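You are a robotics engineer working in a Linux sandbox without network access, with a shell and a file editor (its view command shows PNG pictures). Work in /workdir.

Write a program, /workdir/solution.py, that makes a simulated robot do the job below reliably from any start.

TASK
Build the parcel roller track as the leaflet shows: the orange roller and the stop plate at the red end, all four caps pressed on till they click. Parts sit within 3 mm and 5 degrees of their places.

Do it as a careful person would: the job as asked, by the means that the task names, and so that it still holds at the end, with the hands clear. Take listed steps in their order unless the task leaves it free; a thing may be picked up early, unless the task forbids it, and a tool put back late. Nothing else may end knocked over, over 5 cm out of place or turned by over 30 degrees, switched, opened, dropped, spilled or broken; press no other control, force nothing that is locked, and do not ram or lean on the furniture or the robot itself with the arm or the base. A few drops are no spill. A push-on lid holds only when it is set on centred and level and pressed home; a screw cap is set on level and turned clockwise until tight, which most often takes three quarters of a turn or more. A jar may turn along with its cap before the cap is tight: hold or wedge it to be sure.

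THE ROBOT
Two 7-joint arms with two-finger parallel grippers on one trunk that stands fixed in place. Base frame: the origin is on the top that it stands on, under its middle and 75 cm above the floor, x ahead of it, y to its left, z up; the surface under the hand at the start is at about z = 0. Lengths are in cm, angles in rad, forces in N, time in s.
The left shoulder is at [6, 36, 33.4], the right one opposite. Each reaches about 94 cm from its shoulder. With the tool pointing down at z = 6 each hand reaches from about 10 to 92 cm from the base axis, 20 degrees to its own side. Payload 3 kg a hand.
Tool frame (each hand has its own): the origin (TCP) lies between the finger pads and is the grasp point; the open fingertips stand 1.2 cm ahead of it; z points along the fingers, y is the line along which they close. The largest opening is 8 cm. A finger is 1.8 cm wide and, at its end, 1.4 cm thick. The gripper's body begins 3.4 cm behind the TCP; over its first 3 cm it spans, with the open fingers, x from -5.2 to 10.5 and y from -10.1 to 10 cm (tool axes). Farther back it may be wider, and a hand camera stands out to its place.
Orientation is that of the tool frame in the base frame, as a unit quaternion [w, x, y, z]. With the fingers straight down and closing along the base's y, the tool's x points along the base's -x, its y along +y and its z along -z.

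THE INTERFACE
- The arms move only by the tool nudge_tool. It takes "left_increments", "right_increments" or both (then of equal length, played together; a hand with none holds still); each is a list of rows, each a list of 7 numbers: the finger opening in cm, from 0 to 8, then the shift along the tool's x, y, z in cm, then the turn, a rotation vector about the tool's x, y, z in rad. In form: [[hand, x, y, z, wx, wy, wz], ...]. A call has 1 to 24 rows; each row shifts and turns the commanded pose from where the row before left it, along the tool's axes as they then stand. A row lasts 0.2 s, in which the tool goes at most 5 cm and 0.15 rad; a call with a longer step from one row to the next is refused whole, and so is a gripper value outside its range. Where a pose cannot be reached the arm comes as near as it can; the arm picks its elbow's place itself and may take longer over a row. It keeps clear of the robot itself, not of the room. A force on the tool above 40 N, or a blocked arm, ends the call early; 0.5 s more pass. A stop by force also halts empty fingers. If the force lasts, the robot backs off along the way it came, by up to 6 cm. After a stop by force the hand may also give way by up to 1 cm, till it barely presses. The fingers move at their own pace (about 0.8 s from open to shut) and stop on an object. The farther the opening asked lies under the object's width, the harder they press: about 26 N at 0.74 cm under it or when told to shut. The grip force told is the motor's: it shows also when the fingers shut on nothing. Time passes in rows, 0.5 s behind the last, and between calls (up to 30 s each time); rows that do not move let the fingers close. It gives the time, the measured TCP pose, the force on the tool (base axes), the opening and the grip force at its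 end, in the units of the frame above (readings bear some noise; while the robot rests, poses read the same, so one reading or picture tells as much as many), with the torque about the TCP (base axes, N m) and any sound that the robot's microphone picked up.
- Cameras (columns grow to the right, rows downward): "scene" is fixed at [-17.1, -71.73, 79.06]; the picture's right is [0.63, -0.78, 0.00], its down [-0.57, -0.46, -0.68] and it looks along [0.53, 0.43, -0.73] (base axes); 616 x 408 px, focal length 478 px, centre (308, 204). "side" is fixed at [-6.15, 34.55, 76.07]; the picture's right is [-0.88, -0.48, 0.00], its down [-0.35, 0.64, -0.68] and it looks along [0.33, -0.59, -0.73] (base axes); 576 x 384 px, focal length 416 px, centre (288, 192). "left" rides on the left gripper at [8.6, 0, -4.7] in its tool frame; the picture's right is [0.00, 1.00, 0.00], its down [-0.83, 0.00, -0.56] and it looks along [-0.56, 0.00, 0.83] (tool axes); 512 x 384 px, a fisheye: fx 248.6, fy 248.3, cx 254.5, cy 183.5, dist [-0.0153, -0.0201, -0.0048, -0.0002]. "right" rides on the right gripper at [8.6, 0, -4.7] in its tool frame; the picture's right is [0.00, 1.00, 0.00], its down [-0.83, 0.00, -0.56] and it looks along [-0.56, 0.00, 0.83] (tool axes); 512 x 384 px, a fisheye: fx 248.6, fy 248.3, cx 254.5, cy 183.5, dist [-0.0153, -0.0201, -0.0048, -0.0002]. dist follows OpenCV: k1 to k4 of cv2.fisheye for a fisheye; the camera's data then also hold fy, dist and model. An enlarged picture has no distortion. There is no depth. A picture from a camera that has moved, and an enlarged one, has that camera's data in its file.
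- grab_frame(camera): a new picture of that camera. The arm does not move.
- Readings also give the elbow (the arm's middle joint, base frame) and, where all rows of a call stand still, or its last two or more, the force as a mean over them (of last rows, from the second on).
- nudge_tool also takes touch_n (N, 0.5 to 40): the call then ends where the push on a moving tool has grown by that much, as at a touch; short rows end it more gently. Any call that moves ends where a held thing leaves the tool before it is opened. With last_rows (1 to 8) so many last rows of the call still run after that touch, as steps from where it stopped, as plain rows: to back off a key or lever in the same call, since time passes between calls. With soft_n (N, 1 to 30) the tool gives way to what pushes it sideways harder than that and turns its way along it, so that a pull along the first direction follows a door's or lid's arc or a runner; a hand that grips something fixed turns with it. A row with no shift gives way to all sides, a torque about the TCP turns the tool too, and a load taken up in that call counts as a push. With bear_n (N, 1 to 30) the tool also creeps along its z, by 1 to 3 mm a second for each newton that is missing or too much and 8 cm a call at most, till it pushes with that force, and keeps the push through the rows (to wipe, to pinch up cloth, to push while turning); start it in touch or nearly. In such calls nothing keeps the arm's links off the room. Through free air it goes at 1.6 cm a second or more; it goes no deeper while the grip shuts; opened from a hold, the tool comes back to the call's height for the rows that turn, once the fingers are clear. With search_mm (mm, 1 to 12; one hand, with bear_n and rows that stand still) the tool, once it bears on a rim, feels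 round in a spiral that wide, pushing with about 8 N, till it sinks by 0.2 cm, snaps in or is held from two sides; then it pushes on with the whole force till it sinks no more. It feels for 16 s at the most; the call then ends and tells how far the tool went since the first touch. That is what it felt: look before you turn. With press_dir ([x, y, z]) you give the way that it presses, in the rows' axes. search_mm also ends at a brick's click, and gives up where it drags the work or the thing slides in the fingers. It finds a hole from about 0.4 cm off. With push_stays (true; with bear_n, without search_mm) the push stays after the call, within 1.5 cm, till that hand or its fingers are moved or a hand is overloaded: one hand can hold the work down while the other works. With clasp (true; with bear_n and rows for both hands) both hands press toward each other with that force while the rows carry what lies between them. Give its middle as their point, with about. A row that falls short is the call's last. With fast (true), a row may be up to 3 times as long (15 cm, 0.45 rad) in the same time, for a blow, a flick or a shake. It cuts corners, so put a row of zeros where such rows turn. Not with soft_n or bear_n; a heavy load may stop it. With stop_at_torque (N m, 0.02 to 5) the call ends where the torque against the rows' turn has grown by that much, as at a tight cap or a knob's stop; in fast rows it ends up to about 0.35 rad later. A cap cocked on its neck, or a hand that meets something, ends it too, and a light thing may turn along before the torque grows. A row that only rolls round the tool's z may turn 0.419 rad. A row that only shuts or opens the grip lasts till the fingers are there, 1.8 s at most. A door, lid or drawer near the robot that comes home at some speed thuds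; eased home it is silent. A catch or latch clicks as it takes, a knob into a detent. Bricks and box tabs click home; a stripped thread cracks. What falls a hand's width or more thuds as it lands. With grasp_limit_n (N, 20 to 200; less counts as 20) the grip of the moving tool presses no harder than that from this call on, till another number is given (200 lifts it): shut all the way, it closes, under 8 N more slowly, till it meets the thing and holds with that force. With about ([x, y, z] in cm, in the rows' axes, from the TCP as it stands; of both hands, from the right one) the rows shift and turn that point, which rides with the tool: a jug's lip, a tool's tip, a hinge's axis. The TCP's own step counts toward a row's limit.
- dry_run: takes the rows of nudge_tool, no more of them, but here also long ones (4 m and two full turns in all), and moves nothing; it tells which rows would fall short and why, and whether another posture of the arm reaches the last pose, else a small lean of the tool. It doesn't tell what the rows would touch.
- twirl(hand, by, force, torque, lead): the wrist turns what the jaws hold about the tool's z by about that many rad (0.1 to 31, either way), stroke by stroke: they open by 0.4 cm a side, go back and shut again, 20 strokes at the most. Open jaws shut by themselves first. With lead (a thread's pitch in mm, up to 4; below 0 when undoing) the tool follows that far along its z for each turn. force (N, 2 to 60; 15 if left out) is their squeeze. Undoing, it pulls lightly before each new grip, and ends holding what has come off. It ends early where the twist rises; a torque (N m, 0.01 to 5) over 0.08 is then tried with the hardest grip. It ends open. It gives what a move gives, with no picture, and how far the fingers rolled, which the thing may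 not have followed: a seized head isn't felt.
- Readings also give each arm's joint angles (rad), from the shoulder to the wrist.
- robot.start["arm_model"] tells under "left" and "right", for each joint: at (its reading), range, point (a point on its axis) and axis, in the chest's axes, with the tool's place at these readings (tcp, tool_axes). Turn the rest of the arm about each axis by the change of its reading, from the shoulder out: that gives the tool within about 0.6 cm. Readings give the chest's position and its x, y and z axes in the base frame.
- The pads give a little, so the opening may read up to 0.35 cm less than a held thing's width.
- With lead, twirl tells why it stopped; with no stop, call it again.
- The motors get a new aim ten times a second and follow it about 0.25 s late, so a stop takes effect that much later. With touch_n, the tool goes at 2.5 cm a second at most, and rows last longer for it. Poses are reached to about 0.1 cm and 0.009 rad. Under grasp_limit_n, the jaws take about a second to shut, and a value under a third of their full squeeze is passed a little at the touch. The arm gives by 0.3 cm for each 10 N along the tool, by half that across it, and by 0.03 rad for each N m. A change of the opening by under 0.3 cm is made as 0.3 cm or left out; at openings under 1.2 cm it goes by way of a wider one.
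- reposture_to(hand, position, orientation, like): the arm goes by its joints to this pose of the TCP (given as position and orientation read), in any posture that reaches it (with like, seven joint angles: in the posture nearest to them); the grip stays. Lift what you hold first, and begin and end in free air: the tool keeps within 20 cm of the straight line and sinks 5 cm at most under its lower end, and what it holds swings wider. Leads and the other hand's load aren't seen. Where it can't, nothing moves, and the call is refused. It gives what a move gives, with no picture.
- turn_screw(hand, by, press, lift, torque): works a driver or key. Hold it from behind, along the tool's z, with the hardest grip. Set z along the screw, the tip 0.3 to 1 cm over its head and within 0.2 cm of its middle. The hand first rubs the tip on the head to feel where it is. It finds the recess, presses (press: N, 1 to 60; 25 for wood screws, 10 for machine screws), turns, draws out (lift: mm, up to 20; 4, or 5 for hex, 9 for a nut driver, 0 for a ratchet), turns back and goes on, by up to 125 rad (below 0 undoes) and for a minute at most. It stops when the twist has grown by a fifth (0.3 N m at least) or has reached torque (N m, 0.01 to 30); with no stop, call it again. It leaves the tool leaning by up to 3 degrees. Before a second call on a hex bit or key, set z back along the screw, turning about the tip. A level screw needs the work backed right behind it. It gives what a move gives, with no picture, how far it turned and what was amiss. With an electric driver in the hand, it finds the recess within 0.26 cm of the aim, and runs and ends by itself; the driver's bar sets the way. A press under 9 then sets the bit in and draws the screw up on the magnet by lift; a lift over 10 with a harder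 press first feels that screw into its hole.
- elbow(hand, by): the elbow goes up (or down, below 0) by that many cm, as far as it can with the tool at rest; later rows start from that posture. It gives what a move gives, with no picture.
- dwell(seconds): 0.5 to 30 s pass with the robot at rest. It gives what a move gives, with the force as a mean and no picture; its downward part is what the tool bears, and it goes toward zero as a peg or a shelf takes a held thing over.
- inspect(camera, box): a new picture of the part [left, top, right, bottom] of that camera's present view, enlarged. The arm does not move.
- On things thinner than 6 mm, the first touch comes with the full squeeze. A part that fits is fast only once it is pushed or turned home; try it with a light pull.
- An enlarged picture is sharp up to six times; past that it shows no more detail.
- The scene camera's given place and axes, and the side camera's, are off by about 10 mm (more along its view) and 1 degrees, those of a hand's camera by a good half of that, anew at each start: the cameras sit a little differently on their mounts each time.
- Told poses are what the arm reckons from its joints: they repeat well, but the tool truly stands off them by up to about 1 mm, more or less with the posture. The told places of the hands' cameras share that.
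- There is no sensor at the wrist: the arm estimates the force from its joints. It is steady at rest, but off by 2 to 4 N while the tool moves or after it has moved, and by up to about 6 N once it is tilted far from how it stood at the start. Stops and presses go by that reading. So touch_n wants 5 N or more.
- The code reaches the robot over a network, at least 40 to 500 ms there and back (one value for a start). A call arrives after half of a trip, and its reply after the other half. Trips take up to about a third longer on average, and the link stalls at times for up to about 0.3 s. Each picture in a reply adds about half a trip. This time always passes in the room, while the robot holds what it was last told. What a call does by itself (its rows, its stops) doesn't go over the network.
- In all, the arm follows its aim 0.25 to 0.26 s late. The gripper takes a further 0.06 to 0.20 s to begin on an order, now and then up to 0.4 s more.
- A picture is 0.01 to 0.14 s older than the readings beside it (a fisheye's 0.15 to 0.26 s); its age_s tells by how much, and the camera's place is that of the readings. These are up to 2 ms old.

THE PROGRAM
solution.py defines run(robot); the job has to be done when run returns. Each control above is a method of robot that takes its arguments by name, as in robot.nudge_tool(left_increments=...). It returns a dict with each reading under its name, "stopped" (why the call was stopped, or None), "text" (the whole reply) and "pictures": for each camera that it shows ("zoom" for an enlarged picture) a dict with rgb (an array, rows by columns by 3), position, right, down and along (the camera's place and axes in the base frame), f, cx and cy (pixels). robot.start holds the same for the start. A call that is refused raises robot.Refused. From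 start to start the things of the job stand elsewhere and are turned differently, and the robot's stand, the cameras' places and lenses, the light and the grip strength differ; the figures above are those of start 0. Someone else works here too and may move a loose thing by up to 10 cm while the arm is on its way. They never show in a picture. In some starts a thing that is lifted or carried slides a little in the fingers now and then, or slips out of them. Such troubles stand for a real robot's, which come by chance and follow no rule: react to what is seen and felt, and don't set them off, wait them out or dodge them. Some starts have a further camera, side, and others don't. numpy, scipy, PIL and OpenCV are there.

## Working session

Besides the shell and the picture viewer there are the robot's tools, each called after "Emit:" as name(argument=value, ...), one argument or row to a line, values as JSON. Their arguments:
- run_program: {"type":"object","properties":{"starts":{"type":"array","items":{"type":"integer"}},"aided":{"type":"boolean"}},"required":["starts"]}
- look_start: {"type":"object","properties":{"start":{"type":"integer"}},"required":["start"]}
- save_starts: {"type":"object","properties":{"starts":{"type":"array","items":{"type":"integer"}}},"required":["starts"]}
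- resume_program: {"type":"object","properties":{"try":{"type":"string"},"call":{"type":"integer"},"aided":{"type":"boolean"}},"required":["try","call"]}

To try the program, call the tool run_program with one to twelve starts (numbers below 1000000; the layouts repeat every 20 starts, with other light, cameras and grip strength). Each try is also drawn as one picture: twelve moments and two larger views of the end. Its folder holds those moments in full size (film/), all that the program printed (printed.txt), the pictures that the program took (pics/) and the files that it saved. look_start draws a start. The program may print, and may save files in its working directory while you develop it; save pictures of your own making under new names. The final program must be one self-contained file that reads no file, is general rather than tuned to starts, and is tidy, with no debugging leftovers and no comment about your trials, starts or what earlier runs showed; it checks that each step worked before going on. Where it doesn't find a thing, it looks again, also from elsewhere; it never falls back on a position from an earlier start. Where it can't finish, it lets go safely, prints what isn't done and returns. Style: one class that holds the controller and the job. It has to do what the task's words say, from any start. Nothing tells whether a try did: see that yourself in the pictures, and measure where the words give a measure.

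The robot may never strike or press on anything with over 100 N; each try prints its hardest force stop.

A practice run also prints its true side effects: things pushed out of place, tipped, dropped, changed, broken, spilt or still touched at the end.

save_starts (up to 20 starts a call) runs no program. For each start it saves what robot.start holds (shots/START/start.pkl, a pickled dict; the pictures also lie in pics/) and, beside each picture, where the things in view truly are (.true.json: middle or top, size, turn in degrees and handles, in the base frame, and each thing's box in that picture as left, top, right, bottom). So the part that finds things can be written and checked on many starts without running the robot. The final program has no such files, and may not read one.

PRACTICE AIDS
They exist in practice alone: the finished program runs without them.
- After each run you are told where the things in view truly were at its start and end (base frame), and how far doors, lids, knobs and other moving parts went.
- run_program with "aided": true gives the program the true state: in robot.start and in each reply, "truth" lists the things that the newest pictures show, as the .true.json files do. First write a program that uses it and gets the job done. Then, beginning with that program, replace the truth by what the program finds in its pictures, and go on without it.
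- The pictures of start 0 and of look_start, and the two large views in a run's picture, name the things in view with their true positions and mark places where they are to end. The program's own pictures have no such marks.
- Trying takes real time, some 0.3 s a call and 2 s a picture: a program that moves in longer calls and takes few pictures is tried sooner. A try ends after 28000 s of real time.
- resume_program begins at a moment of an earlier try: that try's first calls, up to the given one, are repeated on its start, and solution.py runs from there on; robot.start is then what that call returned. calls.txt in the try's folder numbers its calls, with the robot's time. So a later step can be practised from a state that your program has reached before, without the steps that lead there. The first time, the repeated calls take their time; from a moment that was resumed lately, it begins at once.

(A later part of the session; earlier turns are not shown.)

Emit:
run_program(
  starts=[55,56,57,58,59,60,61,62,63,64,65,66],
)

```text
start 55: the program ran to its end; ended at 927 s after 552 calls; force stops 0; side effects: none; picture: runs/043_start55/film.png
truly, at the start (base frame, cm): slotted rail middle [27.4, -3.3, 2.0], turned 176.0 degrees; yellow guide bar middle [29.8, 6.4, 1.7], turned 0.0 degrees; slotted rail middle [29.8, 1.2, 2.0], turned 0.0 degrees; yellow guide bar middle [32.9, 9.8, 1.7], turned 177.0 degrees; blue roller middle [22.4, -45.6, 2.1], turned -90.0 degrees; blue roller middle [22.4, -58.6, 2.1], turned -90.0 degrees; blue roller middle [37.2, -45.6, 2.1], turned -90.0 degrees; blue roller middle [37.2, -52.1, 2.1], turned -90.0 degrees; orange brake roller middle [22.4, -52.1, 2.1], turned -90.0 degrees; red stop plate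 middle [40.3, -13.5, 3.9], turned 0.0 degrees; green ramp middle [39.2, -33.0, 2.2], turned 0.0 degrees; push cap middle [34.0, -9.4, 1.5], turned -173.0 degrees; push cap middle [34.8, -15.5, 1.5], turned -90.0 degrees; push cap middle [33.9, -32.9, 1.5], turned -157.0 degrees; push cap middle [34.8, -38.0, 1.5], turned -90.0 degrees; track leaflet middle [55.2, -24.0, 13.3], turned -90.0 degrees
truly, at the end (base frame, cm): slotted rail middle [17.7, -24.0, 2.8], turned -90.0 degrees; yellow guide bar middle [17.8, -23.9, 5.3], turned -90.0 degrees; slotted rail middle [29.5, -24.0, 2.8], turned -90.0 degrees; yellow guide bar middle [29.5, -24.1, 5.3], turned 90.0 degrees; blue roller middle [23.6, -15.4, 3.3], turned -90.0 degrees; blue roller middle [23.6, -24.1, 3.3], turned -90.0 degrees; blue roller middle [23.6, -19.8, 3.3], turned -90.0 degrees; blue roller middle [23.6, -28.4, 3.3], turned -90.0 degrees; orange brake roller middle [23.6, -32.6, 3.3], turned -90.0 degrees; red stop plate middle [23.6, -35.6, 4.5], turned -90.0 degrees; green ramp middle [23.6, -11.3, 3.0], turned -90.0 degrees; push cap middle [17.8, -37.4, 7.3], turned 136.0 degrees; push cap middle [17.8, -10.6, 7.3], turned -11.0 degrees; push cap middle [29.4, -10.6, 7.3], turned -67.0 degrees; push cap middle [29.4, -37.4, 7.3], turned -131.0 degrees; washcloth middle [23.0, -79.8, 2.2], its own corners [[21.9, -84.6, 0.3], [29.1, -75.8, 0.3], [19.6, -77.7, 3.9], [13.7, -86.8, 0.3]], 28% lying open
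done 15 /15

start 56: the program ran to its end; ended at 881 s after 623 calls; force stops 0; side effects: none; picture: runs/043_start56/film.png
truly, at the start (base frame, cm): slotted rail middle [29.8, -4.0, 2.0], turned 0.0 degrees; yellow guide bar middle [29.8, 6.4, 1.7], turned 0.0 degrees; slotted rail middle [29.8, 1.2, 2.0], turned 0.0 degrees; yellow guide bar middle [32.3, 15.3, 1.7], turned 26.0 degrees; blue roller middle [22.4, -45.6, 2.1], turned -90.0 degrees; blue roller middle [22.4, -58.6, 2.1], turned -90.0 degrees; blue roller middle [37.2, -45.6, 2.1], turned -90.0 degrees; blue roller middle [37.2, -52.1, 2.1], turned -90.0 degrees; orange brake roller middle [22.4, -52.1, 2.1], turned -90.0 degrees; red stop plate middle [40.3, -13.5, 3.9], turned 0.0 degrees; green ramp middle [39.2, -33.0, 2.2], turned 0.0 degrees; push cap middle [34.1, -11.9, 1.5], turned 5.0 degrees; push cap middle [34.2, -17.6, 1.5], turned -154.0 degrees; push cap middle [34.8, -32.5, 1.5], turned -90.0 degrees; push cap middle [34.8, -38.0, 1.5], turned -90.0 degrees; track leaflet middle [55.4, -23.1, 13.3], turned -90.0 degrees
truly, at the end (base frame, cm): slotted rail middle [17.8, -24.0, 2.8], turned -90.0 degrees; yellow guide bar middle [29.5, -24.1, 5.3], turned -90.0 degrees; slotted rail middle [29.5, -24.0, 2.8], turned 90.0 degrees; yellow guide bar middle [17.8, -24.1, 5.3], turned 90.0 degrees; blue roller middle [23.6, -15.4, 3.3], turned -90.0 degrees; blue roller middle [23.7, -19.7, 3.3], turned -90.0 degrees; blue roller middle [23.7, -24.0, 3.3], turned -90.0 degrees; blue roller middle [23.6, -28.3, 3.3], turned -90.0 degrees; orange brake roller middle [23.6, -32.6, 3.3], turned -90.0 degrees; red stop plate middle [23.7, -35.6, 4.5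], turned -90.0 degrees; green ramp middle [23.7, -11.3, 3.0], turned -90.0 degrees; push cap middle [17.8, -37.4, 7.3], turned -54.0 degrees; push cap middle [17.8, -10.6, 7.3], turned -74.0 degrees; push cap middle [29.4, -37.4, 7.3], turned -130.0 degrees; push cap middle [29.4, -10.6, 7.3], turned 0.0 degrees; washcloth middle [23.0, -79.8, 2.2], its own corners [[21.9, -84.6, 0.3], [29.1, -75.8, 0.3], [19.6, -77.7, 3.9], [13.7, -86.8, 0.3]], 28% lying open
done 15 /15 travel #378 the part slipped in the fingers;

start 57: the program ran to its end; ended at 763 s after 646 calls; force stops 0; side effects: track guide1 is still touched; picture: runs/043_start57/film.png
truly, at the start (base frame, cm): slotted rail middle [29.8, -4.0, 2.0], turned 0.0 degrees; yellow guide bar middle [29.8, 6.4, 1.7], turned 0.0 degrees; slotted rail middle [29.8, 1.2, 2.0], turned 0.0 degrees; yellow guide bar middle [31.8, 13.5, 1.7], turned 12.0 degrees; blue roller middle [22.4, -45.6, 2.1], turned -90.0 degrees; blue roller middle [22.4, -58.6, 2.1], turned -90.0 degrees; blue roller middle [37.2, -45.6, 2.1], turned -90.0 degrees; blue roller middle [37.2, -52.1, 2.1], turned -90.0 degrees; orange brake roller middle [22.4, -52.1, 2.1], turned -90.0 degrees; red stop plate middle [40.3, -13.5, 3.9], turned 0.0 degrees; green ramp middle [39.2, -33.0, 2.2], turned 0.0 degrees; push cap middle [34.8, -10.0, 1.5], turned -90.0 degrees; push cap middle [36.6, -16.3, 1.5], turned 66.0 degrees; push cap middle [34.8, -32.5, 1.5], turned -90.0 degrees; push cap middle [33.8, -38.1, 1.5], turned -144.0 degrees; track leaflet middle [55.2, -24.0, 13.3], turned -90.0 degrees
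truly, at the end (base frame, cm): slotted rail middle [17.8, -24.1, 2.8], turned -90.0 degrees; yellow guide bar middle [29.8, 6.4, 1.7], turned 0.0 degrees; slotted rail middle [29.5, -24.1, 2.8], turned -90.0 degrees; yellow guide bar middle [17.3, -28.0, 7.2], turned 88.0 degrees; blue roller middle [23.6, -15.5, 3.3], turned -90.0 degrees; blue roller middle [23.6, -24.1, 3.3], turned -90.0 degrees; blue roller middle [23.7, -19.8, 3.3], turned -90.0 degrees; blue roller middle [23.6, -28.4, 3.3], turned -90.0 degrees; orange brake roller middle [23.6, -32.7, 3.3], turned -90.0 degrees; red stop plate middle [23.6, -35.7, 4.5], turned -90.0 degrees; green ramp middle [23.6, -11.4, 3.0], turned -90.0 degrees; push cap middle [34.8, -10.0, 1.5], turned -90.0 degrees; push cap middle [36.6, -16.3, 1.5], turned 66.0 degrees; push cap middle [34.8, -32.5, 1.5], turned -90.0 degrees; push cap middle [33.8, -38.1, 1.5], turned -144.0 degrees; track bed middle [23.6, -24.0, 4.1], turned -90.0 degrees
done 9 /15 place #470 the part does not go into its seat 1.00/142 1.; travel #484 there is no free way; pick #526 the hand met something on its way down 0.84/191; travel #538 there is no free way; travel #550 there is no free way; travel #562 there is no free way; travel #574 there is no free way; travel #586 there is no free way;

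start 58: the program ran to its end; ended at 928 s after 635 calls; force stops 0; side effects: none; picture: runs/043_start58/film.png
truly, at the start (base frame, cm): slotted rail middle [29.8, -4.0, 2.0], turned 0.0 degrees; yellow guide bar middle [32.4, 7.4, 1.7], turned -174.0 degrees; slotted rail middle [29.8, 1.2, 2.0], turned 0.0 degrees; yellow guide bar middle [29.8, 11.6, 1.7], turned 0.0 degrees; blue roller middle [22.4, -45.6, 2.1], turned -90.0 degrees; blue roller middle [22.4, -58.6, 2.1], turned -90.0 degrees; blue roller middle [37.2, -45.6, 2.1], turned -90.0 degrees; blue roller middle [37.2, -52.1, 2.1], turned -90.0 degrees; orange brake roller middle [22.4, -52.1, 2.1], turned -90.0 degrees; red stop plate middle [40.3, -13.5, 3.9], turned 0.0 degrees; green ramp middle [39.2, -33.0, 2.2], turned 0.0 degrees; push cap middle [34.8, -10.0, 1.5], turned -90.0 degrees; push cap middle [34.8, -15.5, 1.5], turned -90.0 degrees; push cap middle [34.8, -32.5, 1.5], turned -90.0 degrees; push cap middle [34.1, -40.1, 1.5], turned 41.0 degrees; track leaflet middle [55.2, -24.0, 13.3], turned -90.0 degrees
truly, at the end (base frame, cm): slotted rail middle [17.7, -24.0, 2.8], turned -90.0 degrees; yellow guide bar middle [29.5, -24.0, 5.3], turned -90.0 degrees; slotted rail middle [29.4, -24.0, 2.8], turned -90.0 degrees; yellow guide bar middle [17.7, -23.9, 5.3], turned -90.0 degrees; blue roller middle [23.6, -15.4, 3.3], turned -90.0 degrees; blue roller middle [23.6, -19.7, 3.3], turned -90.0 degrees; blue roller middle [23.6, -24.0, 3.3], turned -90.0 degrees; blue roller middle [23.6, -28.3, 3.3], turned -90.0 degrees; orange brake roller middle [23.6, -32.6, 3.3], turned -90.0 degrees; red stop plate middle [23.7, -35.6, 4.5], turned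 -90.0 degrees; green ramp middle [23.6, -11.3, 3.0], turned -90.0 degrees; push cap middle [17.8, -37.4, 7.3], turned 170.0 degrees; push cap middle [17.8, -10.6, 7.3], turned -11.0 degrees; push cap middle [29.4, -10.6, 7.3], turned -149.0 degrees; push cap middle [29.4, -37.4, 7.3], turned 0.0 degrees; washcloth middle [23.0, -79.8, 2.2], its own corners [[21.9, -84.6, 0.3], [29.1, -75.8, 0.3], [19.6, -77.7, 3.9], [13.7, -86.8, 0.3]], 28% lying open
done 15 /15 close_on #525 the part is not between the fingers;

start 59: the program ran to its end; ended at 768 s after 557 calls; force stops 0; side effects: none; picture: runs/043_start59/film.png
truly, at the start (base frame, cm): slotted rail middle [29.8, -4.0, 2.0], turned 0.0 degrees; yellow guide bar middle [29.8, 6.4, 1.7], turned 0.0 degrees; slotted rail middle [29.8, 1.2, 2.0], turned 0.0 degrees; yellow guide bar middle [29.8, 11.6, 1.7], turned 0.0 degrees; blue roller middle [22.4, -45.6, 2.1], turned -90.0 degrees; blue roller middle [22.4, -58.6, 2.1], turned -90.0 degrees; blue roller middle [37.2, -45.6, 2.1], turned -90.0 degrees; blue roller middle [37.2, -52.1, 2.1], turned -90.0 degrees; orange brake roller middle [22.4, -52.1, 2.1], turned -90.0 degrees; red stop plate middle [40.3, -13.5, 3.9], turned 0.0 degrees; green ramp middle [39.2, -33.0, 2.2], turned 0.0 degrees; push cap middle [36.7, -12.6, 1.5], turned 138.0 degrees; push cap middle [35.6, -21.3, 1.5], turned -2.0 degrees; push cap middle [34.3, -29.8, 1.5], turned -22.0 degrees; push cap middle [34.2, -39.4, 1.5], turned 128.0 degrees; track leaflet middle [55.2, -24.0, 13.3], turned -90.0 degrees
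truly, at the end (base frame, cm): slotted rail middle [17.7, -24.0, 2.8], turned -90.0 degrees; yellow guide bar middle [17.8, -24.0, 5.3], turned 90.0 degrees; slotted rail middle [29.4, -24.0, 2.8], turned -90.0 degrees; yellow guide bar middle [29.5, -24.0, 5.3], turned -90.0 degrees; blue roller middle [23.6, -15.4, 3.3], turned -90.0 degrees; blue roller middle [23.7, -24.0, 3.3], turned -90.0 degrees; blue roller middle [23.6, -19.7, 3.3], turned -90.0 degrees; blue roller middle [23.7, -28.3, 3.3], turned -90.0 degrees; orange brake roller middle [23.6, -32.6, 3.3], turned -90.0 degrees; red stop plate middle [23.7, -35.6, 4.5], turned -90.0 degrees; green ramp middle [23.6, -11.3, 3.0], turned -90.0 degrees; push cap middle [17.8, -10.6, 7.3], turned -162.0 degrees; push cap middle [29.4, -37.4, 7.3], turned -42.0 degrees; push cap middle [29.4, -10.6, 7.3], turned 57.0 degrees; push cap middle [17.8, -37.4, 7.3], turned 158.0 degrees; washcloth middle [23.0, -79.8, 2.2], its own corners [[21.9, -84.6, 0.3], [29.1, -75.8, 0.3], [19.6, -77.7, 3.9], [13.7, -86.8, 0.3]], 28% lying open
truly, parts that move: left drawer of the table slides from 0 (shut) to 310 (open) mm: 0 at the start, 0 to 0 on the way, 0 at the end; right drawer of the table slides from 0 (shut) to 310 (open) mm: 0 at the start, 0 to 0 on the way, 0 at the end
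done 15 /15

start 60: the program ran to its end; ended at 798 s after 561 calls; force stops 0; side effects: none; picture: runs/043_start60/film.png
truly, at the start (base frame, cm): slotted rail middle [29.8, -4.0, 2.0], turned 0.0 degrees; yellow guide bar middle [29.8, 6.4, 1.7], turned 0.0 degrees; slotted rail middle [29.8, 1.2, 2.0], turned 0.0 degrees; yellow guide bar middle [29.8, 11.6, 1.7], turned 0.0 degrees; blue roller middle [22.4, -45.6, 2.1], turned -90.0 degrees; blue roller middle [22.4, -58.6, 2.1], turned -90.0 degrees; blue roller middle [37.2, -45.6, 2.1], turned -90.0 degrees; blue roller middle [37.2, -52.1, 2.1], turned -90.0 degrees; orange brake roller middle [22.4, -52.1, 2.1], turned -90.0 degrees; red stop plate middle [40.3, -13.5, 3.9], turned 0.0 degrees; green ramp middle [39.2, -33.0, 2.2], turned 0.0 degrees; push cap middle [34.8, -10.0, 1.5], turned -90.0 degrees; push cap middle [36.8, -21.0, 1.5], turned 55.0 degrees; push cap middle [34.8, -32.5, 1.5], turned -90.0 degrees; push cap middle [33.6, -35.8, 1.5], turned 94.0 degrees; track leaflet middle [55.2, -24.0, 13.3], turned -90.0 degrees
truly, at the end (base frame, cm): slotted rail middle [17.8, -24.1, 2.8], turned -90.0 degrees; yellow guide bar middle [17.8, -24.0, 5.3], turned 90.0 degrees; slotted rail middle [29.5, -24.0, 2.8], turned -90.0 degrees; yellow guide bar middle [29.5, -24.0, 5.3], turned -90.0 degrees; blue roller middle [23.7, -15.4, 3.3], turned -90.0 degrees; blue roller middle [23.6, -19.8, 3.3], turned -90.0 degrees; blue roller middle [23.7, -24.1, 3.3], turned -90.0 degrees; blue roller middle [23.6, -28.4, 3.3], turned -90.0 degrees; orange brake roller middle [23.6, -32.7, 3.3], turned -90.0 degrees; red stop plate middle [23.6, -35.6, 4.5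], turned -89.0 degrees; green ramp middle [23.6, -11.4, 3.0], turned -90.0 degrees; push cap middle [17.8, -37.4, 7.3], turned 176.0 degrees; push cap middle [17.8, -10.6, 7.3], turned 115.0 degrees; push cap middle [29.4, -37.4, 7.3], turned 180.0 degrees; push cap middle [29.4, -10.6, 7.3], turned -176.0 degrees; washcloth middle [23.0, -79.8, 2.2], its own corners [[21.9, -84.6, 0.3], [29.1, -75.8, 0.3], [19.6, -77.7, 3.9], [13.7, -86.8, 0.3]], 28% lying open
done 15 /15

start 61: the program ran to its end; ended at 997 s after 575 calls; force stops 0; side effects: none; picture: runs/043_start61/film.png
truly, at the start (base frame, cm): slotted rail middle [29.8, -4.0, 2.0], turned 0.0 degrees; yellow guide bar middle [29.8, 6.4, 1.7], turned 0.0 degrees; slotted rail middle [29.8, 1.2, 2.0], turned 0.0 degrees; yellow guide bar middle [36.4, 11.9, 1.7], turned 1.0 degrees; blue roller middle [22.4, -45.6, 2.1], turned -90.0 degrees; blue roller middle [22.4, -58.6, 2.1], turned -90.0 degrees; blue roller middle [37.2, -45.6, 2.1], turned -90.0 degrees; blue roller middle [37.2, -52.1, 2.1], turned -90.0 degrees; orange brake roller middle [22.4, -52.1, 2.1], turned -90.0 degrees; red stop plate middle [40.3, -13.5, 3.9], turned 0.0 degrees; green ramp middle [39.2, -33.0, 2.2], turned 0.0 degrees; push cap middle [34.4, -7.0, 1.5], turned -178.0 degrees; push cap middle [36.8, -18.1, 1.5], turned 14.0 degrees; push cap middle [34.8, -32.5, 1.5], turned -90.0 degrees; push cap middle [34.8, -38.0, 1.5], turned -90.0 degrees; track leaflet middle [55.2, -24.0, 13.3], turned -90.0 degrees
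truly, at the end (base frame, cm): slotted rail middle [17.8, -24.1, 2.8], turned -90.0 degrees; yellow guide bar middle [29.5, -23.9, 5.3], turned -90.0 degrees; slotted rail middle [29.5, -24.1, 2.8], turned -90.0 degrees; yellow guide bar middle [17.8, -23.9, 5.3], turned 90.0 degrees; blue roller middle [23.6, -15.5, 3.3], turned -90.0 degrees; blue roller middle [23.6, -19.8, 3.3], turned -90.0 degrees; blue roller middle [23.6, -24.1, 3.3], turned -90.0 degrees; blue roller middle [23.6, -28.4, 3.3], turned -90.0 degrees; orange brake roller middle [23.7, -32.7, 3.3], turned -90.0 degrees; red stop plate middle [23.7, -35.7, 4.5], turned -90.0 degrees; green ramp middle [23.5, -11.4, 3.0], turned -90.0 degrees; push cap middle [17.8, -37.4, 7.3], turned 101.0 degrees; push cap middle [17.8, -10.6, 7.3], turned 74.0 degrees; push cap middle [29.4, -37.4, 7.3], turned -130.0 degrees; push cap middle [29.4, -10.6, 7.3], turned -8.0 degrees; washcloth middle [23.0, -79.8, 2.2], its own corners [[21.9, -84.6, 0.3], [29.1, -75.8, 0.3], [19.6, -77.7, 3.9], [13.7, -86.8, 0.3]], 28% lying open
done 15 /15

start 62: the program ran to its end; ended at 1029 s after 629 calls; force stops 0; side effects: none; picture: runs/043_start62/film.png
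truly, at the start (base frame, cm): slotted rail middle [29.8, -4.0, 2.0], turned 0.0 degrees; yellow guide bar middle [29.8, 6.4, 1.7], turned 0.0 degrees; slotted rail middle [29.8, 1.2, 2.0], turned 0.0 degrees; yellow guide bar middle [29.8, 11.6, 1.7], turned 0.0 degrees; blue roller middle [22.4, -45.6, 2.1], turned -90.0 degrees; blue roller middle [22.4, -58.6, 2.1], turned -90.0 degrees; blue roller middle [37.2, -45.6, 2.1], turned -90.0 degrees; blue roller middle [37.2, -52.1, 2.1], turned -90.0 degrees; orange brake roller middle [22.4, -52.1, 2.1], turned -90.0 degrees; red stop plate middle [40.3, -13.5, 3.9], turned 0.0 degrees; green ramp middle [39.2, -33.0, 2.2], turned 0.0 degrees; push cap middle [36.7, -8.8, 1.5], turned 163.0 degrees; push cap middle [36.8, -15.5, 1.5], turned 1.0 degrees; push cap middle [34.1, -29.8, 1.5], turned 69.0 degrees; push cap middle [34.8, -38.0, 1.5], turned -90.0 degrees; track leaflet middle [55.2, -24.0, 13.3], turned -90.0 degrees
truly, at the end (base frame, cm): slotted rail middle [17.8, -24.1, 2.8], turned -90.0 degrees; yellow guide bar middle [29.5, -24.0, 5.3], turned -90.0 degrees; slotted rail middle [29.5, -24.0, 2.8], turned -90.0 degrees; yellow guide bar middle [17.8, -24.1, 5.3], turned 90.0 degrees; blue roller middle [23.7, -15.5, 3.3], turned -90.0 degrees; blue roller middle [23.7, -24.1, 3.3], turned -90.0 degrees; blue roller middle [23.6, -19.8, 3.3], turned -90.0 degrees; blue roller middle [23.7, -28.4, 3.3], turned -90.0 degrees; orange brake roller middle [23.8, -32.6, 3.3], turned -90.0 degrees; red stop plate middle [23.7, -35.6, 4.5], turned -90.0 degrees; green ramp middle [23.7, -11.3, 3.0], turned -90.0 degrees; push cap middle [17.8, -37.4, 7.3], turned 52.0 degrees; push cap middle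 [29.4, -37.4, 7.3], turned -20.0 degrees; push cap middle [17.8, -10.6, 7.3], turned 160.0 degrees; push cap middle [29.4, -10.6, 7.3], turned 0.0 degrees; washcloth middle [23.0, -79.8, 2.2], its own corners [[21.9, -84.6, 0.3], [29.1, -75.8, 0.3], [19.6, -77.7, 3.9], [13.7, -86.8, 0.3]], 28% lying open
done 15 /15 pick #361 the part is no longer where it was 0.00/-199;

start 63: the program ran to its end; ended at 804 s after 564 calls; force stops 0; side effects: none; picture: runs/043_start63/film.png
truly, at the start (base frame, cm): slotted rail middle [29.8, -4.0, 2.0], turned 0.0 degrees; yellow guide bar middle [29.8, 6.4, 1.7], turned 0.0 degrees; slotted rail middle [29.8, 1.2, 2.0], turned 0.0 degrees; yellow guide bar middle [38.1, 13.0, 1.7], turned 5.0 degrees; blue roller middle [22.4, -45.6, 2.1], turned -90.0 degrees; blue roller middle [22.4, -58.6, 2.1], turned -90.0 degrees; blue roller middle [37.2, -45.6, 2.1], turned -90.0 degrees; blue roller middle [37.2, -52.1, 2.1], turned -90.0 degrees; orange brake roller middle [22.4, -52.1, 2.1], turned -90.0 degrees; red stop plate middle [40.3, -13.5, 3.9], turned 0.0 degrees; green ramp middle [39.2, -33.0, 2.2], turned 0.0 degrees; push cap middle [33.8, -8.0, 1.5], turned 114.0 degrees; push cap middle [34.8, -15.5, 1.5], turned -90.0 degrees; push cap middle [34.8, -32.5, 1.5], turned -90.0 degrees; push cap middle [33.8, -41.0, 1.5], turned -150.0 degrees; track leaflet middle [55.2, -24.0, 13.3], turned -90.0 degrees
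truly, at the end (base frame, cm): slotted rail middle [17.8, -24.1, 2.8], turned -90.0 degrees; yellow guide bar middle [29.5, -24.1, 5.3], turned -90.0 degrees; slotted rail middle [29.5, -24.0, 2.8], turned -90.0 degrees; yellow guide bar middle [17.7, -24.1, 5.3], turned 90.0 degrees; blue roller middle [23.6, -15.4, 3.3], turned -90.0 degrees; blue roller middle [23.7, -19.8, 3.3], turned -90.0 degrees; blue roller middle [23.8, -24.1, 3.3], turned -90.0 degrees; blue roller middle [23.7, -28.4, 3.3], turned -90.0 degrees; orange brake roller middle [23.8, -32.6, 3.3], turned -90.0 degrees; red stop plate middle [23.7, -35.6, 4.5], turned -90.0 degrees; green ramp middle [23.7, -11.4, 3.0], turned -90.0 degrees; push cap middle [17.8, -37.4, 7.3], turned 44.0 degrees; push cap middle [17.8, -10.6, 7.3], turned -11.0 degrees; push cap middle [29.4, -37.4, 7.3], turned -130.0 degrees; push cap middle [29.4, -10.6, 7.3], turned -126.0 degrees; washcloth middle [23.0, -79.8, 2.2], its own corners [[21.9, -84.6, 0.3], [29.1, -75.8, 0.3], [19.6, -77.7, 3.9], [13.7, -86.8, 0.3]], 28% lying open
truly, parts that move: right drawer of the table slides from 0 (shut) to 310 (open) mm: 0 at the start, 0 to 0 on the way, 0 at the end
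done 15 /15

start 64: the program ran to its end; ended at 897 s after 626 calls; force stops 0; side effects: none; picture: runs/043_start64/film.png
truly, at the start (base frame, cm): slotted rail middle [25.3, -4.9, 2.0], turned 179.0 degrees; yellow guide bar middle [29.8, 6.4, 1.7], turned 0.0 degrees; slotted rail middle [29.8, 1.2, 2.0], turned 0.0 degrees; yellow guide bar middle [29.8, 11.6, 1.7], turned 0.0 degrees; blue roller middle [22.4, -45.6, 2.1], turned -90.0 degrees; blue roller middle [22.4, -58.6, 2.1], turned -90.0 degrees; blue roller middle [37.2, -45.6, 2.1], turned -90.0 degrees; blue roller middle [37.2, -52.1, 2.1], turned -90.0 degrees; orange brake roller middle [22.4, -52.1, 2.1], turned -90.0 degrees; red stop plate middle [40.3, -13.5, 3.9], turned 0.0 degrees; green ramp middle [39.2, -33.0, 2.2], turned 0.0 degrees; push cap middle [37.1, -12.0, 1.5], turned 77.0 degrees; push cap middle [36.9, -18.0, 1.5], turned 5.0 degrees; push cap middle [34.8, -32.5, 1.5], turned -90.0 degrees; push cap middle [34.8, -38.0, 1.5], turned -90.0 degrees; track leaflet middle [55.2, -24.0, 13.3], turned -90.0 degrees
truly, at the end (base frame, cm): slotted rail middle [29.5, -24.0, 2.8], turned 90.0 degrees; yellow guide bar middle [29.5, -24.0, 5.3], turned -90.0 degrees; slotted rail middle [17.8, -24.0, 2.8], turned 90.0 degrees; yellow guide bar middle [17.8, -23.9, 5.3], turned 90.0 degrees; blue roller middle [23.6, -15.4, 3.3], turned -90.0 degrees; blue roller middle [23.6, -19.8, 3.3], turned -90.0 degrees; blue roller middle [23.6, -24.1, 3.3], turned -90.0 degrees; blue roller middle [23.6, -28.3, 3.3], turned -90.0 degrees; orange brake roller middle [23.6, -32.6, 3.3], turned -90.0 degrees; red stop plate middle [23.6, -35.6, 4.5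], turned -90.0 degrees; green ramp middle [23.7, -11.3, 3.0], turned -90.0 degrees; push cap middle [17.8, -10.6, 7.3], turned 124.0 degrees; push cap middle [29.4, -37.4, 7.3], turned -55.0 degrees; push cap middle [29.4, -10.6, 7.3], turned -20.0 degrees; push cap middle [17.8, -37.4, 7.3], turned -23.0 degrees; washcloth middle [23.0, -79.8, 2.2], its own corners [[21.9, -84.6, 0.3], [29.1, -75.8, 0.3], [19.6, -77.7, 3.9], [13.7, -86.8, 0.3]], 28% lying open
truly, parts that move: right drawer of the table slides from 0 (shut) to 310 (open) mm: 0 at the start, 0 to 0 on the way, 0 at the end
done 15 /15 travel #383 the part slipped in the fingers;

start 65: the program ran to its end; ended at 924 s after 664 calls; force stops 1, the hardest at 44 N; side effects: none; picture: runs/043_start65/film.png
truly, at the start (base frame, cm): slotted rail middle [29.8, -4.0, 2.0], turned 0.0 degrees; yellow guide bar middle [29.8, 6.4, 1.7], turned 0.0 degrees; slotted rail middle [29.8, 1.2, 2.0], turned 0.0 degrees; yellow guide bar middle [39.8, 13.2, 1.7], turned 165.0 degrees; blue roller middle [22.4, -45.6, 2.1], turned -90.0 degrees; blue roller middle [22.4, -58.6, 2.1], turned -90.0 degrees; blue roller middle [37.2, -45.6, 2.1], turned -90.0 degrees; blue roller middle [37.2, -52.1, 2.1], turned -90.0 degrees; orange brake roller middle [22.4, -52.1, 2.1], turned -90.0 degrees; red stop plate middle [40.3, -13.5, 3.9], turned 0.0 degrees; green ramp middle [39.2, -33.0, 2.2], turned 0.0 degrees; push cap middle [34.9, -8.0, 1.5], turned -111.0 degrees; push cap middle [35.8, -22.2, 1.5], turned -65.0 degrees; push cap middle [34.8, -32.5, 1.5], turned -90.0 degrees; push cap middle [34.8, -38.0, 1.5], turned -90.0 degrees; track leaflet middle [55.2, -24.0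, 13.3], turned -90.0 degrees
truly, at the end (base frame, cm): slotted rail middle [17.8, -24.1, 2.8], turned -90.0 degrees; yellow guide bar middle [29.5, -24.0, 5.3], turned -90.0 degrees; slotted rail middle [29.5, -24.1, 2.8], turned -90.0 degrees; yellow guide bar middle [17.7, -23.9, 5.3], turned 90.0 degrees; blue roller middle [23.7, -15.5, 3.3], turned -90.0 degrees; blue roller middle [23.7, -24.1, 3.3], turned -90.0 degrees; blue roller middle [23.7, -19.8, 3.3], turned -90.0 degrees; blue roller middle [23.6, -28.4, 3.3], turned -90.0 degrees; orange brake roller middle [23.7, -32.7, 3.3], turned -90.0 degrees; red stop plate middle [23.7, -35.7, 4.5], turned -90.0 degrees; green ramp middle [23.6, -11.4, 3.0], turned -90.0 degrees; push cap middle [17.8, -37.4, 7.3], turned 145.0 degrees; push cap middle [29.4, -10.6, 7.3], turned 157.0 degrees; push cap middle [17.8, -10.6, 7.3], turned -20.0 degrees; push cap middle [29.4, -37.4, 7.3], turned -131.0 degrees; washcloth middle [23.0, -79.8, 2.2], its own corners [[21.9, -84.6, 0.3], [29.1, -75.8, 0.3], [19.6, -77.7, 3.9], [13.7, -86.8, 0.3]], 28% lying open
done 15 /15 travel #476 the part slipped in the fingers;

start 66: the program ran to its end; ended at 909 s after 595 calls; force stops 0; side effects: none; picture: runs/043_start66/film.png
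truly, at the start (base frame, cm): slotted rail middle [29.8, -4.0, 2.0], turned 0.0 degrees; yellow guide bar middle [34.5, 6.7, 1.7], turned 178.0 degrees; slotted rail middle [38.0, 1.1, 2.0], turned -176.0 degrees; yellow guide bar middle [28.7, 15.5, 1.7], turned 12.0 degrees; blue roller middle [22.4, -45.6, 2.1], turned -90.0 degrees; blue roller middle [22.4, -58.6, 2.1], turned -90.0 degrees; blue roller middle [37.2, -45.6, 2.1], turned -90.0 degrees; blue roller middle [37.2, -52.1, 2.1], turned -90.0 degrees; orange brake roller middle [22.4, -52.1, 2.1], turned -90.0 degrees; red stop plate middle [40.3, -13.5, 3.9], turned 0.0 degrees; green ramp middle [39.2, -33.0, 2.2], turned 0.0 degrees; push cap middle [34.8, -10.0, 1.5], turned -90.0 degrees; push cap middle [36.4, -15.9, 1.5], turned -11.0 degrees; push cap middle [34.8, -32.5, 1.5], turned -90.0 degrees; push cap middle [34.8, -38.0, 1.5], turned -90.0 degrees; track leaflet middle [55.2, -24.0, 13.3], turned -90.0 degrees
truly, at the end (base frame, cm): slotted rail middle [17.7, -24.0, 2.8], turned 90.0 degrees; yellow guide bar middle [29.5, -24.1, 5.3], turned 90.0 degrees; slotted rail middle [29.5, -24.0, 2.8], turned 90.0 degrees; yellow guide bar middle [17.8, -23.9, 5.3], turned 90.0 degrees; blue roller middle [23.6, -15.4, 3.3], turned -90.0 degrees; blue roller middle [23.7, -19.7, 3.3], turned -90.0 degrees; blue roller middle [23.6, -24.0, 3.3], turned -90.0 degrees; blue roller middle [23.6, -28.3, 3.3], turned -90.0 degrees; orange brake roller middle [23.6, -32.6, 3.3], turned -90.0 degrees; red stop plate middle [23.7, -35.6, 4.5], turned -90.0 degrees; green ramp middle [23.6, -11.3, 3.0], turned -90.0 degrees; push cap middle [17.8, -37.4, 7.3], turned 171.0 degrees; push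 cap middle [17.8, -10.6, 7.3], turned 83.0 degrees; push cap middle [29.4, -37.4, 7.3], turned -130.0 degrees; push cap middle [29.4, -10.6, 7.3], turned 0.0 degrees; washcloth middle [23.0, -79.8, 2.2], its own corners [[21.9, -84.6, 0.3], [29.1, -75.8, 0.3], [19.6, -77.7, 3.9], [13.7, -86.8, 0.3]], 28% lying open
done 15 /15 pick #463 the part is no longer where it was 0.00/-64;
```

```bash
cd /workdir && awk '/^workable_plan.*guide bar/{f=1} f' runs/043_start57/log.txt | cut -c1-210 | head -130
```

```text
workable_plan right guide bar[31.66 13.61 1.67] y12.4 t0.0 cost 4.9 take[34.96 14.33 2.51][12 36 -0] put[17.72 -20.45 6.12][90 36 0] hold[3.38 0.00 0.84][0 36 0] (3.1s)
  #367 516s R[35.01 10.97 11.94][9 35 -1] F[2 0 1] op2.49 J[0.5 0.6 0.5 1.8 0.2 1.2 0.7] 
  #368 518s R[35.24 14.32 8.53][12 36 -0] F[4 0 1] op2.49 J[0.6 0.8 0.4 1.7 0.1 1.2 0.7] 
pick False 0.97/182  
  #372 528s R[28.62 -59.39 33.79][-40 17 -0] F[4 1 0] op2.49 J[-0.4 -0.5 -0.3 2.5 -0.1 1.4 0.1] 
  #373 529s R[28.08 -66.06 35.90][-45 15 -0] F[2 -2 -1] op2.49 J[-0.5 -0.4 -0.4 2.4 -0.2 1.4 0.0] 
  #374 dry left hand would fall short: row 12, 13, 14 (row 12: the arm would meet the other arm; short by 5.0 cm and 0.105 rad; no clear posture reaches the last pose from here; it does with the tool turned by 
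workable_plan right guide bar[31.66 12.72 1.66] y12.7 t0.1 cost 4.9 take[34.96 13.46 2.50][13 36 -0] put[17.72 -20.45 6.12][90 36 0] hold[3.38 0.00 0.84][0 36 0] (3.6s)
  #378 536s R[34.69 10.18 11.91][10 35 -1] F[3 -1 0] op2.49 J[0.5 0.6 0.5 1.9 0.2 1.2 0.7] 
  #379 538s R[34.97 13.53 8.54][12 36 -0] F[3 -0 1] op2.49 J[0.5 0.8 0.4 1.7 0.1 1.2 0.7] 
  #382 541s R[35.00 13.38 6.00][13 36 0] F[2 1 -0] op2.49 J[0.6 0.8 0.4 1.7 0.1 1.2 0.7] 
  #383 544s R[34.96 13.35 2.50][13 36 0] F[2 1 0] op2.49 J[0.6 0.9 0.4 1.7 0.1 1.1 0.7] 
  #384 545s R[34.96 13.35 2.51][13 36 0] F[2 0 0] op1.39 J[0.6 0.9 0.4 1.7 0.1 1.1 0.7] 
  #385 547s R[34.93 13.37 4.99][13 36 0] F[3 0 -2] op1.39 J[0.5 0.8 0.4 1.7 0.1 1.2 0.7] 
pick True   
  #387 553s R[19.81 -20.41 10.89][90 36 0] F[1 -2 -1] op1.39 J[0.5 -0.2 0.6 3.0 -0.2 0.9 -0.3] 
locate_held 0.96/141 0.96/143 0.97/229 guide bar[19.81 -23.78 10.06] y89.8 t0.1 slid[0.00 -0.00 -0.02][0.0 -0.4 -0.0] 
locate_track 0.81/286 0.81/281 0.86/242 [23.61 -23.86 1.32] y-90.0 t0.2 
  #392 557s R[17.82 -20.52 9.92][90 36 0] F[3 -2 -2] op1.39 J[0.5 -0.2 0.7 3.0 -0.2 0.9 -0.3] 
  #393 560s R[17.79 -20.48 8.70][90 37 0] F[3 -3 1] op1.39 J[0.5 -0.1 0.7 3.0 -0.3 0.9 -0.2] 
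locate_held 0.96/139 0.96/149 0.97/227 guide bar[17.85 -23.87 8.05] y90.3 t2.8 slid[-0.02 -0.03 0.15][-0.0 1.8 -0.1] 
thread False h[3.49 2.14] 
  #398 565s R[17.77 -20.49 10.67][90 34 0] F[1 -1 -2] op1.39 J[0.5 -0.2 0.6 3.0 -0.1 0.9 -0.3] 
locate_held 0.96/141 0.96/139 0.97/233 guide bar[17.78 -23.85 9.86] y89.9 t0.4 slid[-0.02 -0.02 0.16][-0.0 1.9 -0.0] 
locate_track 0.86/325 0.86/319 0.95/219 [23.60 -23.87 1.33] y-90.3 t0.2 
  #403 568s R[17.80 -20.47 9.93][90 34 0] F[3 0 -0] op1.39 J[0.5 -0.2 0.6 3.0 -0.2 0.9 -0.3] 
  #404 570s R[17.80 -20.48 9.90][89 34 -0] F[3 -0 0] op1.39 J[0.5 -0.2 0.6 3.0 -0.2 0.9 -0.3] 
  #405 571s R[17.74 -20.45 9.85][90 34 0] F[4 -0 -1] op1.39 J[0.5 -0.2 0.7 3.0 -0.2 0.9 -0.3] 
  #406 573s R[17.71 -20.41 8.63][90 35 0] F[3 -1 1] op1.39 J[0.5 -0.1 0.7 3.0 -0.2 0.8 -0.2] 
locate_held 0.96/139 0.96/135 0.98/238 guide bar[17.71 -23.81 7.96] y89.8 t2.2 slid[-0.03 -0.01 0.25][-0.0 3.5 0.0] 
thread False h[3.23 2.19] 
  #411 578s R[17.77 -20.51 10.72][90 32 0] F[2 -2 -3] op1.39 J[0.6 -0.3 0.6 3.0 -0.1 0.9 -0.4] 
locate_held 0.96/137 0.96/138 0.98/240 guide bar[17.77 -23.87 9.94] y89.8 t0.1 slid[-0.03 -0.01 0.30][-0.0 3.8 0.0] 
locate_track 0.90/352 0.90/348 0.97/225 [23.62 -23.89 1.34] y-90.2 t0.2 
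  #416 582s R[17.66 -20.49 9.82][90 32 1] F[2 -3 -1] op1.39 J[0.5 -0.2 0.6 3.0 -0.1 0.8 -0.3] 
  #417 585s R[17.73 -20.53 8.69][90 33 0] F[3 -2 -1] op1.39 J[0.5 -0.2 0.6 3.0 -0.2 0.8 -0.3] 
locate_held 0.96/139 0.96/133 0.98/249 guide bar[17.73 -23.92 8.02] y89.8 t1.9 slid[-0.04 -0.02 0.39][-0.0 5.4 0.1] 
thread False h[3.22 2.30] 
  #422 589s R[17.70 -20.54 10.64][90 30 0] F[3 -2 -2] op1.39 J[1.4 -0.3 -0.4 3.0 -0.5 0.9 -0.1] 
locate_held 0.94/133 0.95/135 0.94/234 guide bar[17.70 -23.89 9.83] y89.8 t0.4 slid[-0.04 -0.01 0.37][0.0 5.3 -0.0] 
locate_track 0.88/332 0.87/326 0.95/217 [23.70 -23.94 1.38] y-90.2 t0.2 
  #427 593s R[18.01 -20.43 9.91][90 31 0] F[2 -2 -2] op1.39 J[1.4 -0.2 -0.4 3.0 -0.5 0.9 -0.1] 
  #428 596s R[18.01 -20.44 8.75][90 31 0] F[1 -3 -0] op1.39 J[1.4 -0.1 -0.4 3.0 -0.4 0.8 -0.1] 
locate_held 1.00/142 0.96/131 1.00/250 guide bar[18.02 -23.82 8.11] y89.8 t2.5 slid[-0.04 -0.02 0.47][0.0 7.1 -0.0] 
thread False h[3.41 2.22] 
  #433 601s R[17.94 -20.45 10.69][90 29 0] F[2 -1 -2] op1.39 J[1.8 -0.4 -0.8 3.0 -0.6 0.9 -0.0] 
locate_held 1.00/142 1.00/142 1.00/248 guide bar[17.91 -23.79 9.91] y89.5 t0.2 slid[-0.04 0.00 0.51][-0.0 7.2 0.0] 
locate_track 0.90/350 0.90/350 0.97/243 [23.72 -23.94 1.36] y-90.3 t0.2 
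  #438 604s R[17.95 -20.61 9.90][90 28 0] F[3 -2 -2] op1.39 J[1.8 -0.3 -0.9 3.0 -0.7 0.9 0.0] 
  #439 607s R[17.90 -20.70 8.70][90 29 0] F[2 -2 1] op1.39 J[1.9 -0.2 -0.9 3.0 -0.6 0.8 -0.0] 
locate_held 1.00/147 1.00/145 1.00/255 guide bar[17.89 -24.06 8.04] y89.9 t2.2 slid[-0.04 -0.01 0.62][-0.0 8.8 0.0] 
thread False h[3.28 2.25] 
  #444 612s R[17.95 -20.73 10.68][90 27 0] F[0 -2 -2] op1.39 J[1.9 -0.5 -1.1 3.0 -0.9 1.0 0.1] 
locate_held 1.00/147 1.00/148 1.00/260 guide bar[17.94 -24.05 9.95] y89.8 t0.4 slid[-0.03 -0.01 0.67][-0.0 9.1 0.1] 
locate_track 0.92/366 0.93/372 0.98/237 [23.76 -23.94 1.39] y-90.3 t0.2 
  #449 616s R[17.70 -20.66 9.88][90 27 0] F[1 -2 -1] op1.39 J[2.0 -0.5 -1.1 3.0 -0.8 1.0 0.1] 
  #450 618s R[17.73 -20.76 8.67][89 27 -0] F[2 -2 -0] op1.39 J[2.1 -0.4 -1.2 3.0 -0.8 0.9 0.1] 
locate_held 0.99/138 0.99/140 0.99/250 guide bar[17.67 -24.10 8.06] y89.3 t2.1 slid[-0.03 0.02 0.75][0.0 10.8 -0.0] 
thread False h[3.27 2.24] 
  #455 623s R[17.73 -20.68 10.09][89 27 -0] F[1 -1 0] op1.39 J[2.0 -0.5 -1.1 3.0 -0.9 1.0 0.1] 
locate_held 1.00/142 1.00/142 1.00/256 guide bar[17.73 -24.03 9.45] y89.3 t1.7 slid[-0.03 -0.03 0.75][0.0 10.8 -0.0] 
locate_track 0.86/317 0.85/315 0.98/222 [23.76 -23.95 1.39] y-90.3 t0.2 
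  #460 626s R[17.98 -20.52 9.90][90 26 1] F[0 -1 -0] op1.39 J[2.0 -0.5 -1.2 3.0 -0.9 1.0 0.2] 
  #461 628s R[17.98 -20.52 9.90][90 26 1] F[0 -1 -0] op1.39 J[2.0 -0.5 -1.2 3.0 -0.9 1.0 0.2] 
  #462 629s R[17.97 -20.52 9.90][90 26 1] F[1 -2 -0] op1.39 J[2.0 -0.5 -1.2 3.0 -0.9 1.0 0.2] 
  #463 630s R[17.98 -20.52 9.90][90 26 1] F[0 -1 -0] op1.39 J[2.0 -0.5 -1.2 3.0 -0.9 1.0 0.2] 
  #464 631s R[17.97 -20.52 9.90][90 26 1] F[0 -1 -0] op1.39 J[2.0 -0.5 -1.2 3.0 -0.9 1.0 0.2] 
  #465 634s R[17.98 -20.52 9.90][90 26 1] F[0 -1 -0] op1.39 J[2.0 -0.5 -1.2 3.0 -0.9 1.0 0.2] 
locate_held 1.00/142 1.00/142 1.00/256 guide bar[17.96 -23.86 9.19] y89.8 t0.8 slid[-0.03 0.01 0.74][-0.0 10.8 0.0] 
thread False h[4.02 3.75] 
  #470 637s R[17.98 -20.51 10.60][90 26 1] F[1 -1 -1] op1.39 J[2.0 -0.6 -1.2 3.0 -0.9 1.1 0.2] 
!! place #470 the part does not go into its seat 1.00/142 1.00/142 1.00/142 1.00/256
forget attempt guide bar[17.96 -23.84 9.88] y89.8 t0.6 1.00/256 
guide bar: the part does not go into its seat
  #471 638s R[17.98 -20.52 10.59][90 26 1] F[1 -1 -1] op1.39 J[2.0 -0.6 -1.2 3.0 -0.9 1.1 0.2] 
  #472 640s R[18.01 -20.51 12.58][90 26 0] F[2 -1 -0] op1.39 J[1.9 -0.7 -1.1 3.0 -0.9 1.2 0.1] 
  #473 dry right hand would fall short: row 4, 5, 6 (row 4: joint 1, 2 at its end (1 is at the shoulder); short by 0.6 cm and 0.017 rad; another posture of the arm reaches the last pose)
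  #474 dry right hand would fall short: row 4, 5, 6 (row 4: joint 1 at its end (1 is at the shoulder); short by 1.1 cm and 0.035 rad; another posture of the arm reaches the last pose)
  #476 dry right hand would fall short: row 5, 6 (row 5: joint 1, 2 at its end (1 is at the shoulder); short by 5.3 cm and 0.297 rad; another posture of the arm reaches the last pose)
  #477 dry right hand would fall short: row 4, 5, 6 (row 4: joint 1, 2 at its end (1 is at the shoulder); short by 0.5 cm and 0.017 rad; another posture of the arm reaches the last pose)
  #478 dry right hand would fall short: row 5, 6 (row 5: joint 1 at its end (1 is at the shoulder); short by 8.2 cm and 0.349 rad; another posture of the arm reaches the last pose)
  #479 dry right hand would fall short: row 5, 6 (row 5: joint 1, 2 at its end (1 is at the shoulder); short by 5.3 cm and 0.297 rad; another posture of the arm reaches the last pose)
  #480 dry right hand would fall short: row 4, 5, 6 (row 4: joint 1, 2 at its end (1 is at the shoulder); short by 0.5 cm and 0.017 rad; another posture of the arm reaches the last pose)
  #481 dry right hand would fall short: row 5, 6 (row 5: joint 1 at its end (1 is at the shoulder); short by 8.2 cm and 0.349 rad; another posture of the arm reaches the last pose)
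  #482 dry right hand would fall short: row 5, 6 (row 5: joint 1, 2 at its end (1 is at the shoulder); short by 5.3 cm and 0.297 rad; another posture of the arm reaches the last pose)
  #483 dry right hand would fall short: row 4, 5, 6 (row 4: joint 1, 2 at its end (1 is at the shoulder); short by 0.5 cm and 0.017 rad; another posture of the arm reaches the last pose)
  #484 dry right hand would fall short: row 5, 6 (row 5: joint 1 at its end (1 is at the shoulder); short by 8.2 cm and 0.349 rad; another posture of the arm reaches the last pose)
!! travel #484 there is no free way 
  #485 644s R[18.01 -20.51 12.58][90 26 0] F[2 -1 -0] op1.39 J[1.9 -0.7 -1.1 3.0 -0.9 1.2 0.1] 
  #486 647s R[18.04 -20.52 10.06][90 26 1] F[2 -2 -0] op1.39 J[2.0 -0.5 -1.2 3.0 -0.9 1.0 0.2] right hand out of reach, approached as far as the arm can: row 8 (row 8: the arm would meet the robot's body; short
  #487 648s R[18.03 -20.52 10.06][90 26 1] F[2 -3 1] op2.90 J[2.0 -0.5 -1.2 3.0 -0.9 1.0 0.2] 
  #488 650s R[17.99 -20.53 15.04][90 26 1] F[1 -2 2] op2.90 J[1.9 -0.8 -1.0 3.0 -0.8 1.3 0.1] 
  #489 652s R[17.98 -20.57 19.07][90 26 1] F[2 -3 -2] op2.90 J[1.8 -0.9 -0.9 3.0 -0.7 1.5 0.1] 
  #491 657s R[36.00 4.06 26.02][0 34 0] F[2 0 0] op2.90 J[2.8 -0.5 -1.9 2.0 -0.0 1.3 1.0] 
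  #495 662s R[36.03 -24.00 26.04][-0 34 -0] F[3 -0 -1] op2.90 J[1.5 -0.6 -1.2 2.5 -0.3 1.5 0.7] 
  #499 666s R[36.04 -52.03 26.07][-0 34 -0] F[2 2 -0] op2.90 J[1.1 -0.8 -1.3 2.4 -0.7 1.8 0.3] 
locate_track 0.76/206 0.77/211 0.73/219 [23.67 -23.98 1.36] y-90.0 t0.2 
  #503 675s R[41.04 -52.02 31.14][-0 34 -0] F[2 -0 -1] op8.00 J[1.2 -0.7 -1.3 2.2 -0.6 1.9 0.2] 
  #504 678s R[41.01 -52.01 31.10][0 34 0] F[2 -1 1] op8.00 J[-0.2 -0.1 -0.1 2.2 -0.2 1.6 -0.3] right hand out of reach, approached as far as the arm can: row 1
  #507 682s R[28.24 -26.46 16.00][0 34 -0] F[3 1 0] op8.00 J[0.0 -0.3 0.3 2.8 0.2 1.2 0.1] 
  #512 687s R[15.37 -20.41 16.18][40 34 0] F[3 -1 1] op8.00 J[0.5 -0.5 0.5 3.0 0.3 1.2 -0.1] 
  #517 692s R[26.38 -33.30 16.15][-0 34 0] F[4 2 0] op8.00 J[-0.1 -0.4 0.2 2.9 0.1 1.2 0.0] 
find_fallen guide bar True guide bar[17.20 -27.86 7.18] y87.7 t27.3 (13.1s)
survey missing [] open 6 (14.4s)
workable_plan right guide bar[17.20 -27.86 7.18] y87.7 t27.3 cost 13.2 take[17.05 -24.43 7.36][68 38 -34] put[17.87 -20.63 5.94][90 36 0] hold[3.38 0.00 0.64][0 36 0] 
  #522 708s R[17.07 -24.45 13.27][68 38 -35] F[3 -2 -1] op2.55 J[2.1 -0.4 -0.9 3.0 -0.8 1.4 0.6] 
  #525 711s R[17.28 -24.58 10.94][68 38 -34] F[1 -3 -2] op2.55 J[2.2 -0.3 -1.0 3.0 -0.8 1.2 0.6] 
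  #526 713s R[17.28 -24.51 9.66][68 38 -34] F[2 -2 -1] op2.55 J[2.3 -0.2 -1.0 3.0 -0.8 1.1 0.6] stopped in row 5 (right hand): TOUCH
!! pick #526 the hand met something on its way down 0.84/191
forget attempt guide bar[17.35 -27.96 7.17] y87.8 t27.6 0.84/191 
guide bar: the hand met something on its way down
  #527 715s R[17.31 -24.52 13.18][69 38 -34] F[2 -3 -2] op2.55 J[2.2 -0.4 -1.0 3.0 -0.8 1.4 0.6] right hand out of reach, approached as far as the arm can: row 5 (row 5: the arm would meet the robot's body; sho
  #528 dry right hand would fall short: row 2, 3, 4, 5, 6 (row 2: the arm would meet the robot's body; short by 14.6 cm and 0.419 rad; another posture of the arm reaches the last pose)
  #529 dry right hand would fall short: row 2, 3, 4, 5, 6 (row 2: the arm would meet the robot's body; short by 11.4 cm and 0.419 rad; another posture of the arm reaches the last pose)
  #530 dry right hand would fall short: row 2, 3, 4, 5, 6 (row 2: the arm would meet the robot's body; short by 15.0 cm and 0.419 rad; another posture of the arm reaches the last pose)
  #531 dry right hand would fall short: row 2, 3, 4, 5, 6 (row 2: the arm would meet the robot's body; short by 14.6 cm and 0.419 rad; another posture of the arm reaches the last pose)
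  #532 dry right hand would fall short: row 2, 3, 4, 5, 6 (row 2: the arm would meet the robot's body; short by 11.4 cm and 0.419 rad; another posture of the arm reaches the last pose)
  #533 dry right hand would fall short: row 2, 3, 4, 5, 6 (row 2: the arm would meet the robot's body; short by 15.0 cm and 0.419 rad; another posture of the arm reaches the last pose)
  #534 717s R[17.31 -24.53 13.17][68 38 -34] F[2 -3 -2] op2.55 J[2.2 -0.4 -1.0 3.0 -0.8 1.4 0.6] right hand out of reach, approached as far as the arm can: row 1 (row 1: the arm would meet the robot's body; sho
  #535 718s R[17.31 -24.53 13.17][68 38 -35] F[2 -3 -1] op2.55 J[2.2 -0.4 -1.0 3.0 -0.8 1.4 0.6] right hand out of reach, approached as far as the arm can: row 1 (row 1: the arm would meet the robot's body; sho
  #536 dry right hand would fall short: row 2, 3, 4, 5, 6 (row 2: the arm would meet the robot's body; short by 14.6 cm and 0.419 rad; another posture of the arm reaches the last pose)
  #537 dry right hand would fall short: row 2, 3, 4, 5, 6 (row 2: the arm would meet the robot's body; short by 11.4 cm and 0.419 rad; another posture of the arm reaches the last pose)
  #538 dry right hand would fall short: row 2, 3, 4, 5, 6 (row 2: the arm would meet the robot's body; short by 15.0 cm and 0.419 rad; another posture of the arm reaches the last pose)
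!! travel #538 there is no free way 
guide bar: there is no free way
  #539 720s R[17.31 -24.53 13.17][68 38 -35] F[2 -3 -1] op2.55 J[2.2 -0.4 -1.0 3.0 -0.8 1.4 0.6] right hand out of reach, approached as far as the arm can: row 1 (row 1: the arm would meet the robot's body; sho
  #540 dry right hand would fall short: row 2, 3, 4, 5, 6 (row 2: the arm would meet the robot's body; short by 14.6 cm and 0.419 rad; another posture of the arm reaches the last pose)
  #541 dry right hand would fall short: row 2, 3, 4, 5, 6 (row 2: the arm would meet the robot's body; short by 11.4 cm and 0.419 rad; another posture of the arm reaches the last pose)
  #542 dry right hand would fall short: row 2, 3, 4, 5, 6 (row 2: the arm would meet the robot's body; short by 15.0 cm and 0.419 rad; another posture of the arm reaches the last pose)
  #543 dry right hand would fall short: row 2, 3, 4, 5, 6 (row 2: the arm would meet the robot's body; short by 14.6 cm and 0.419 rad; another posture of the arm reaches the last pose)
```

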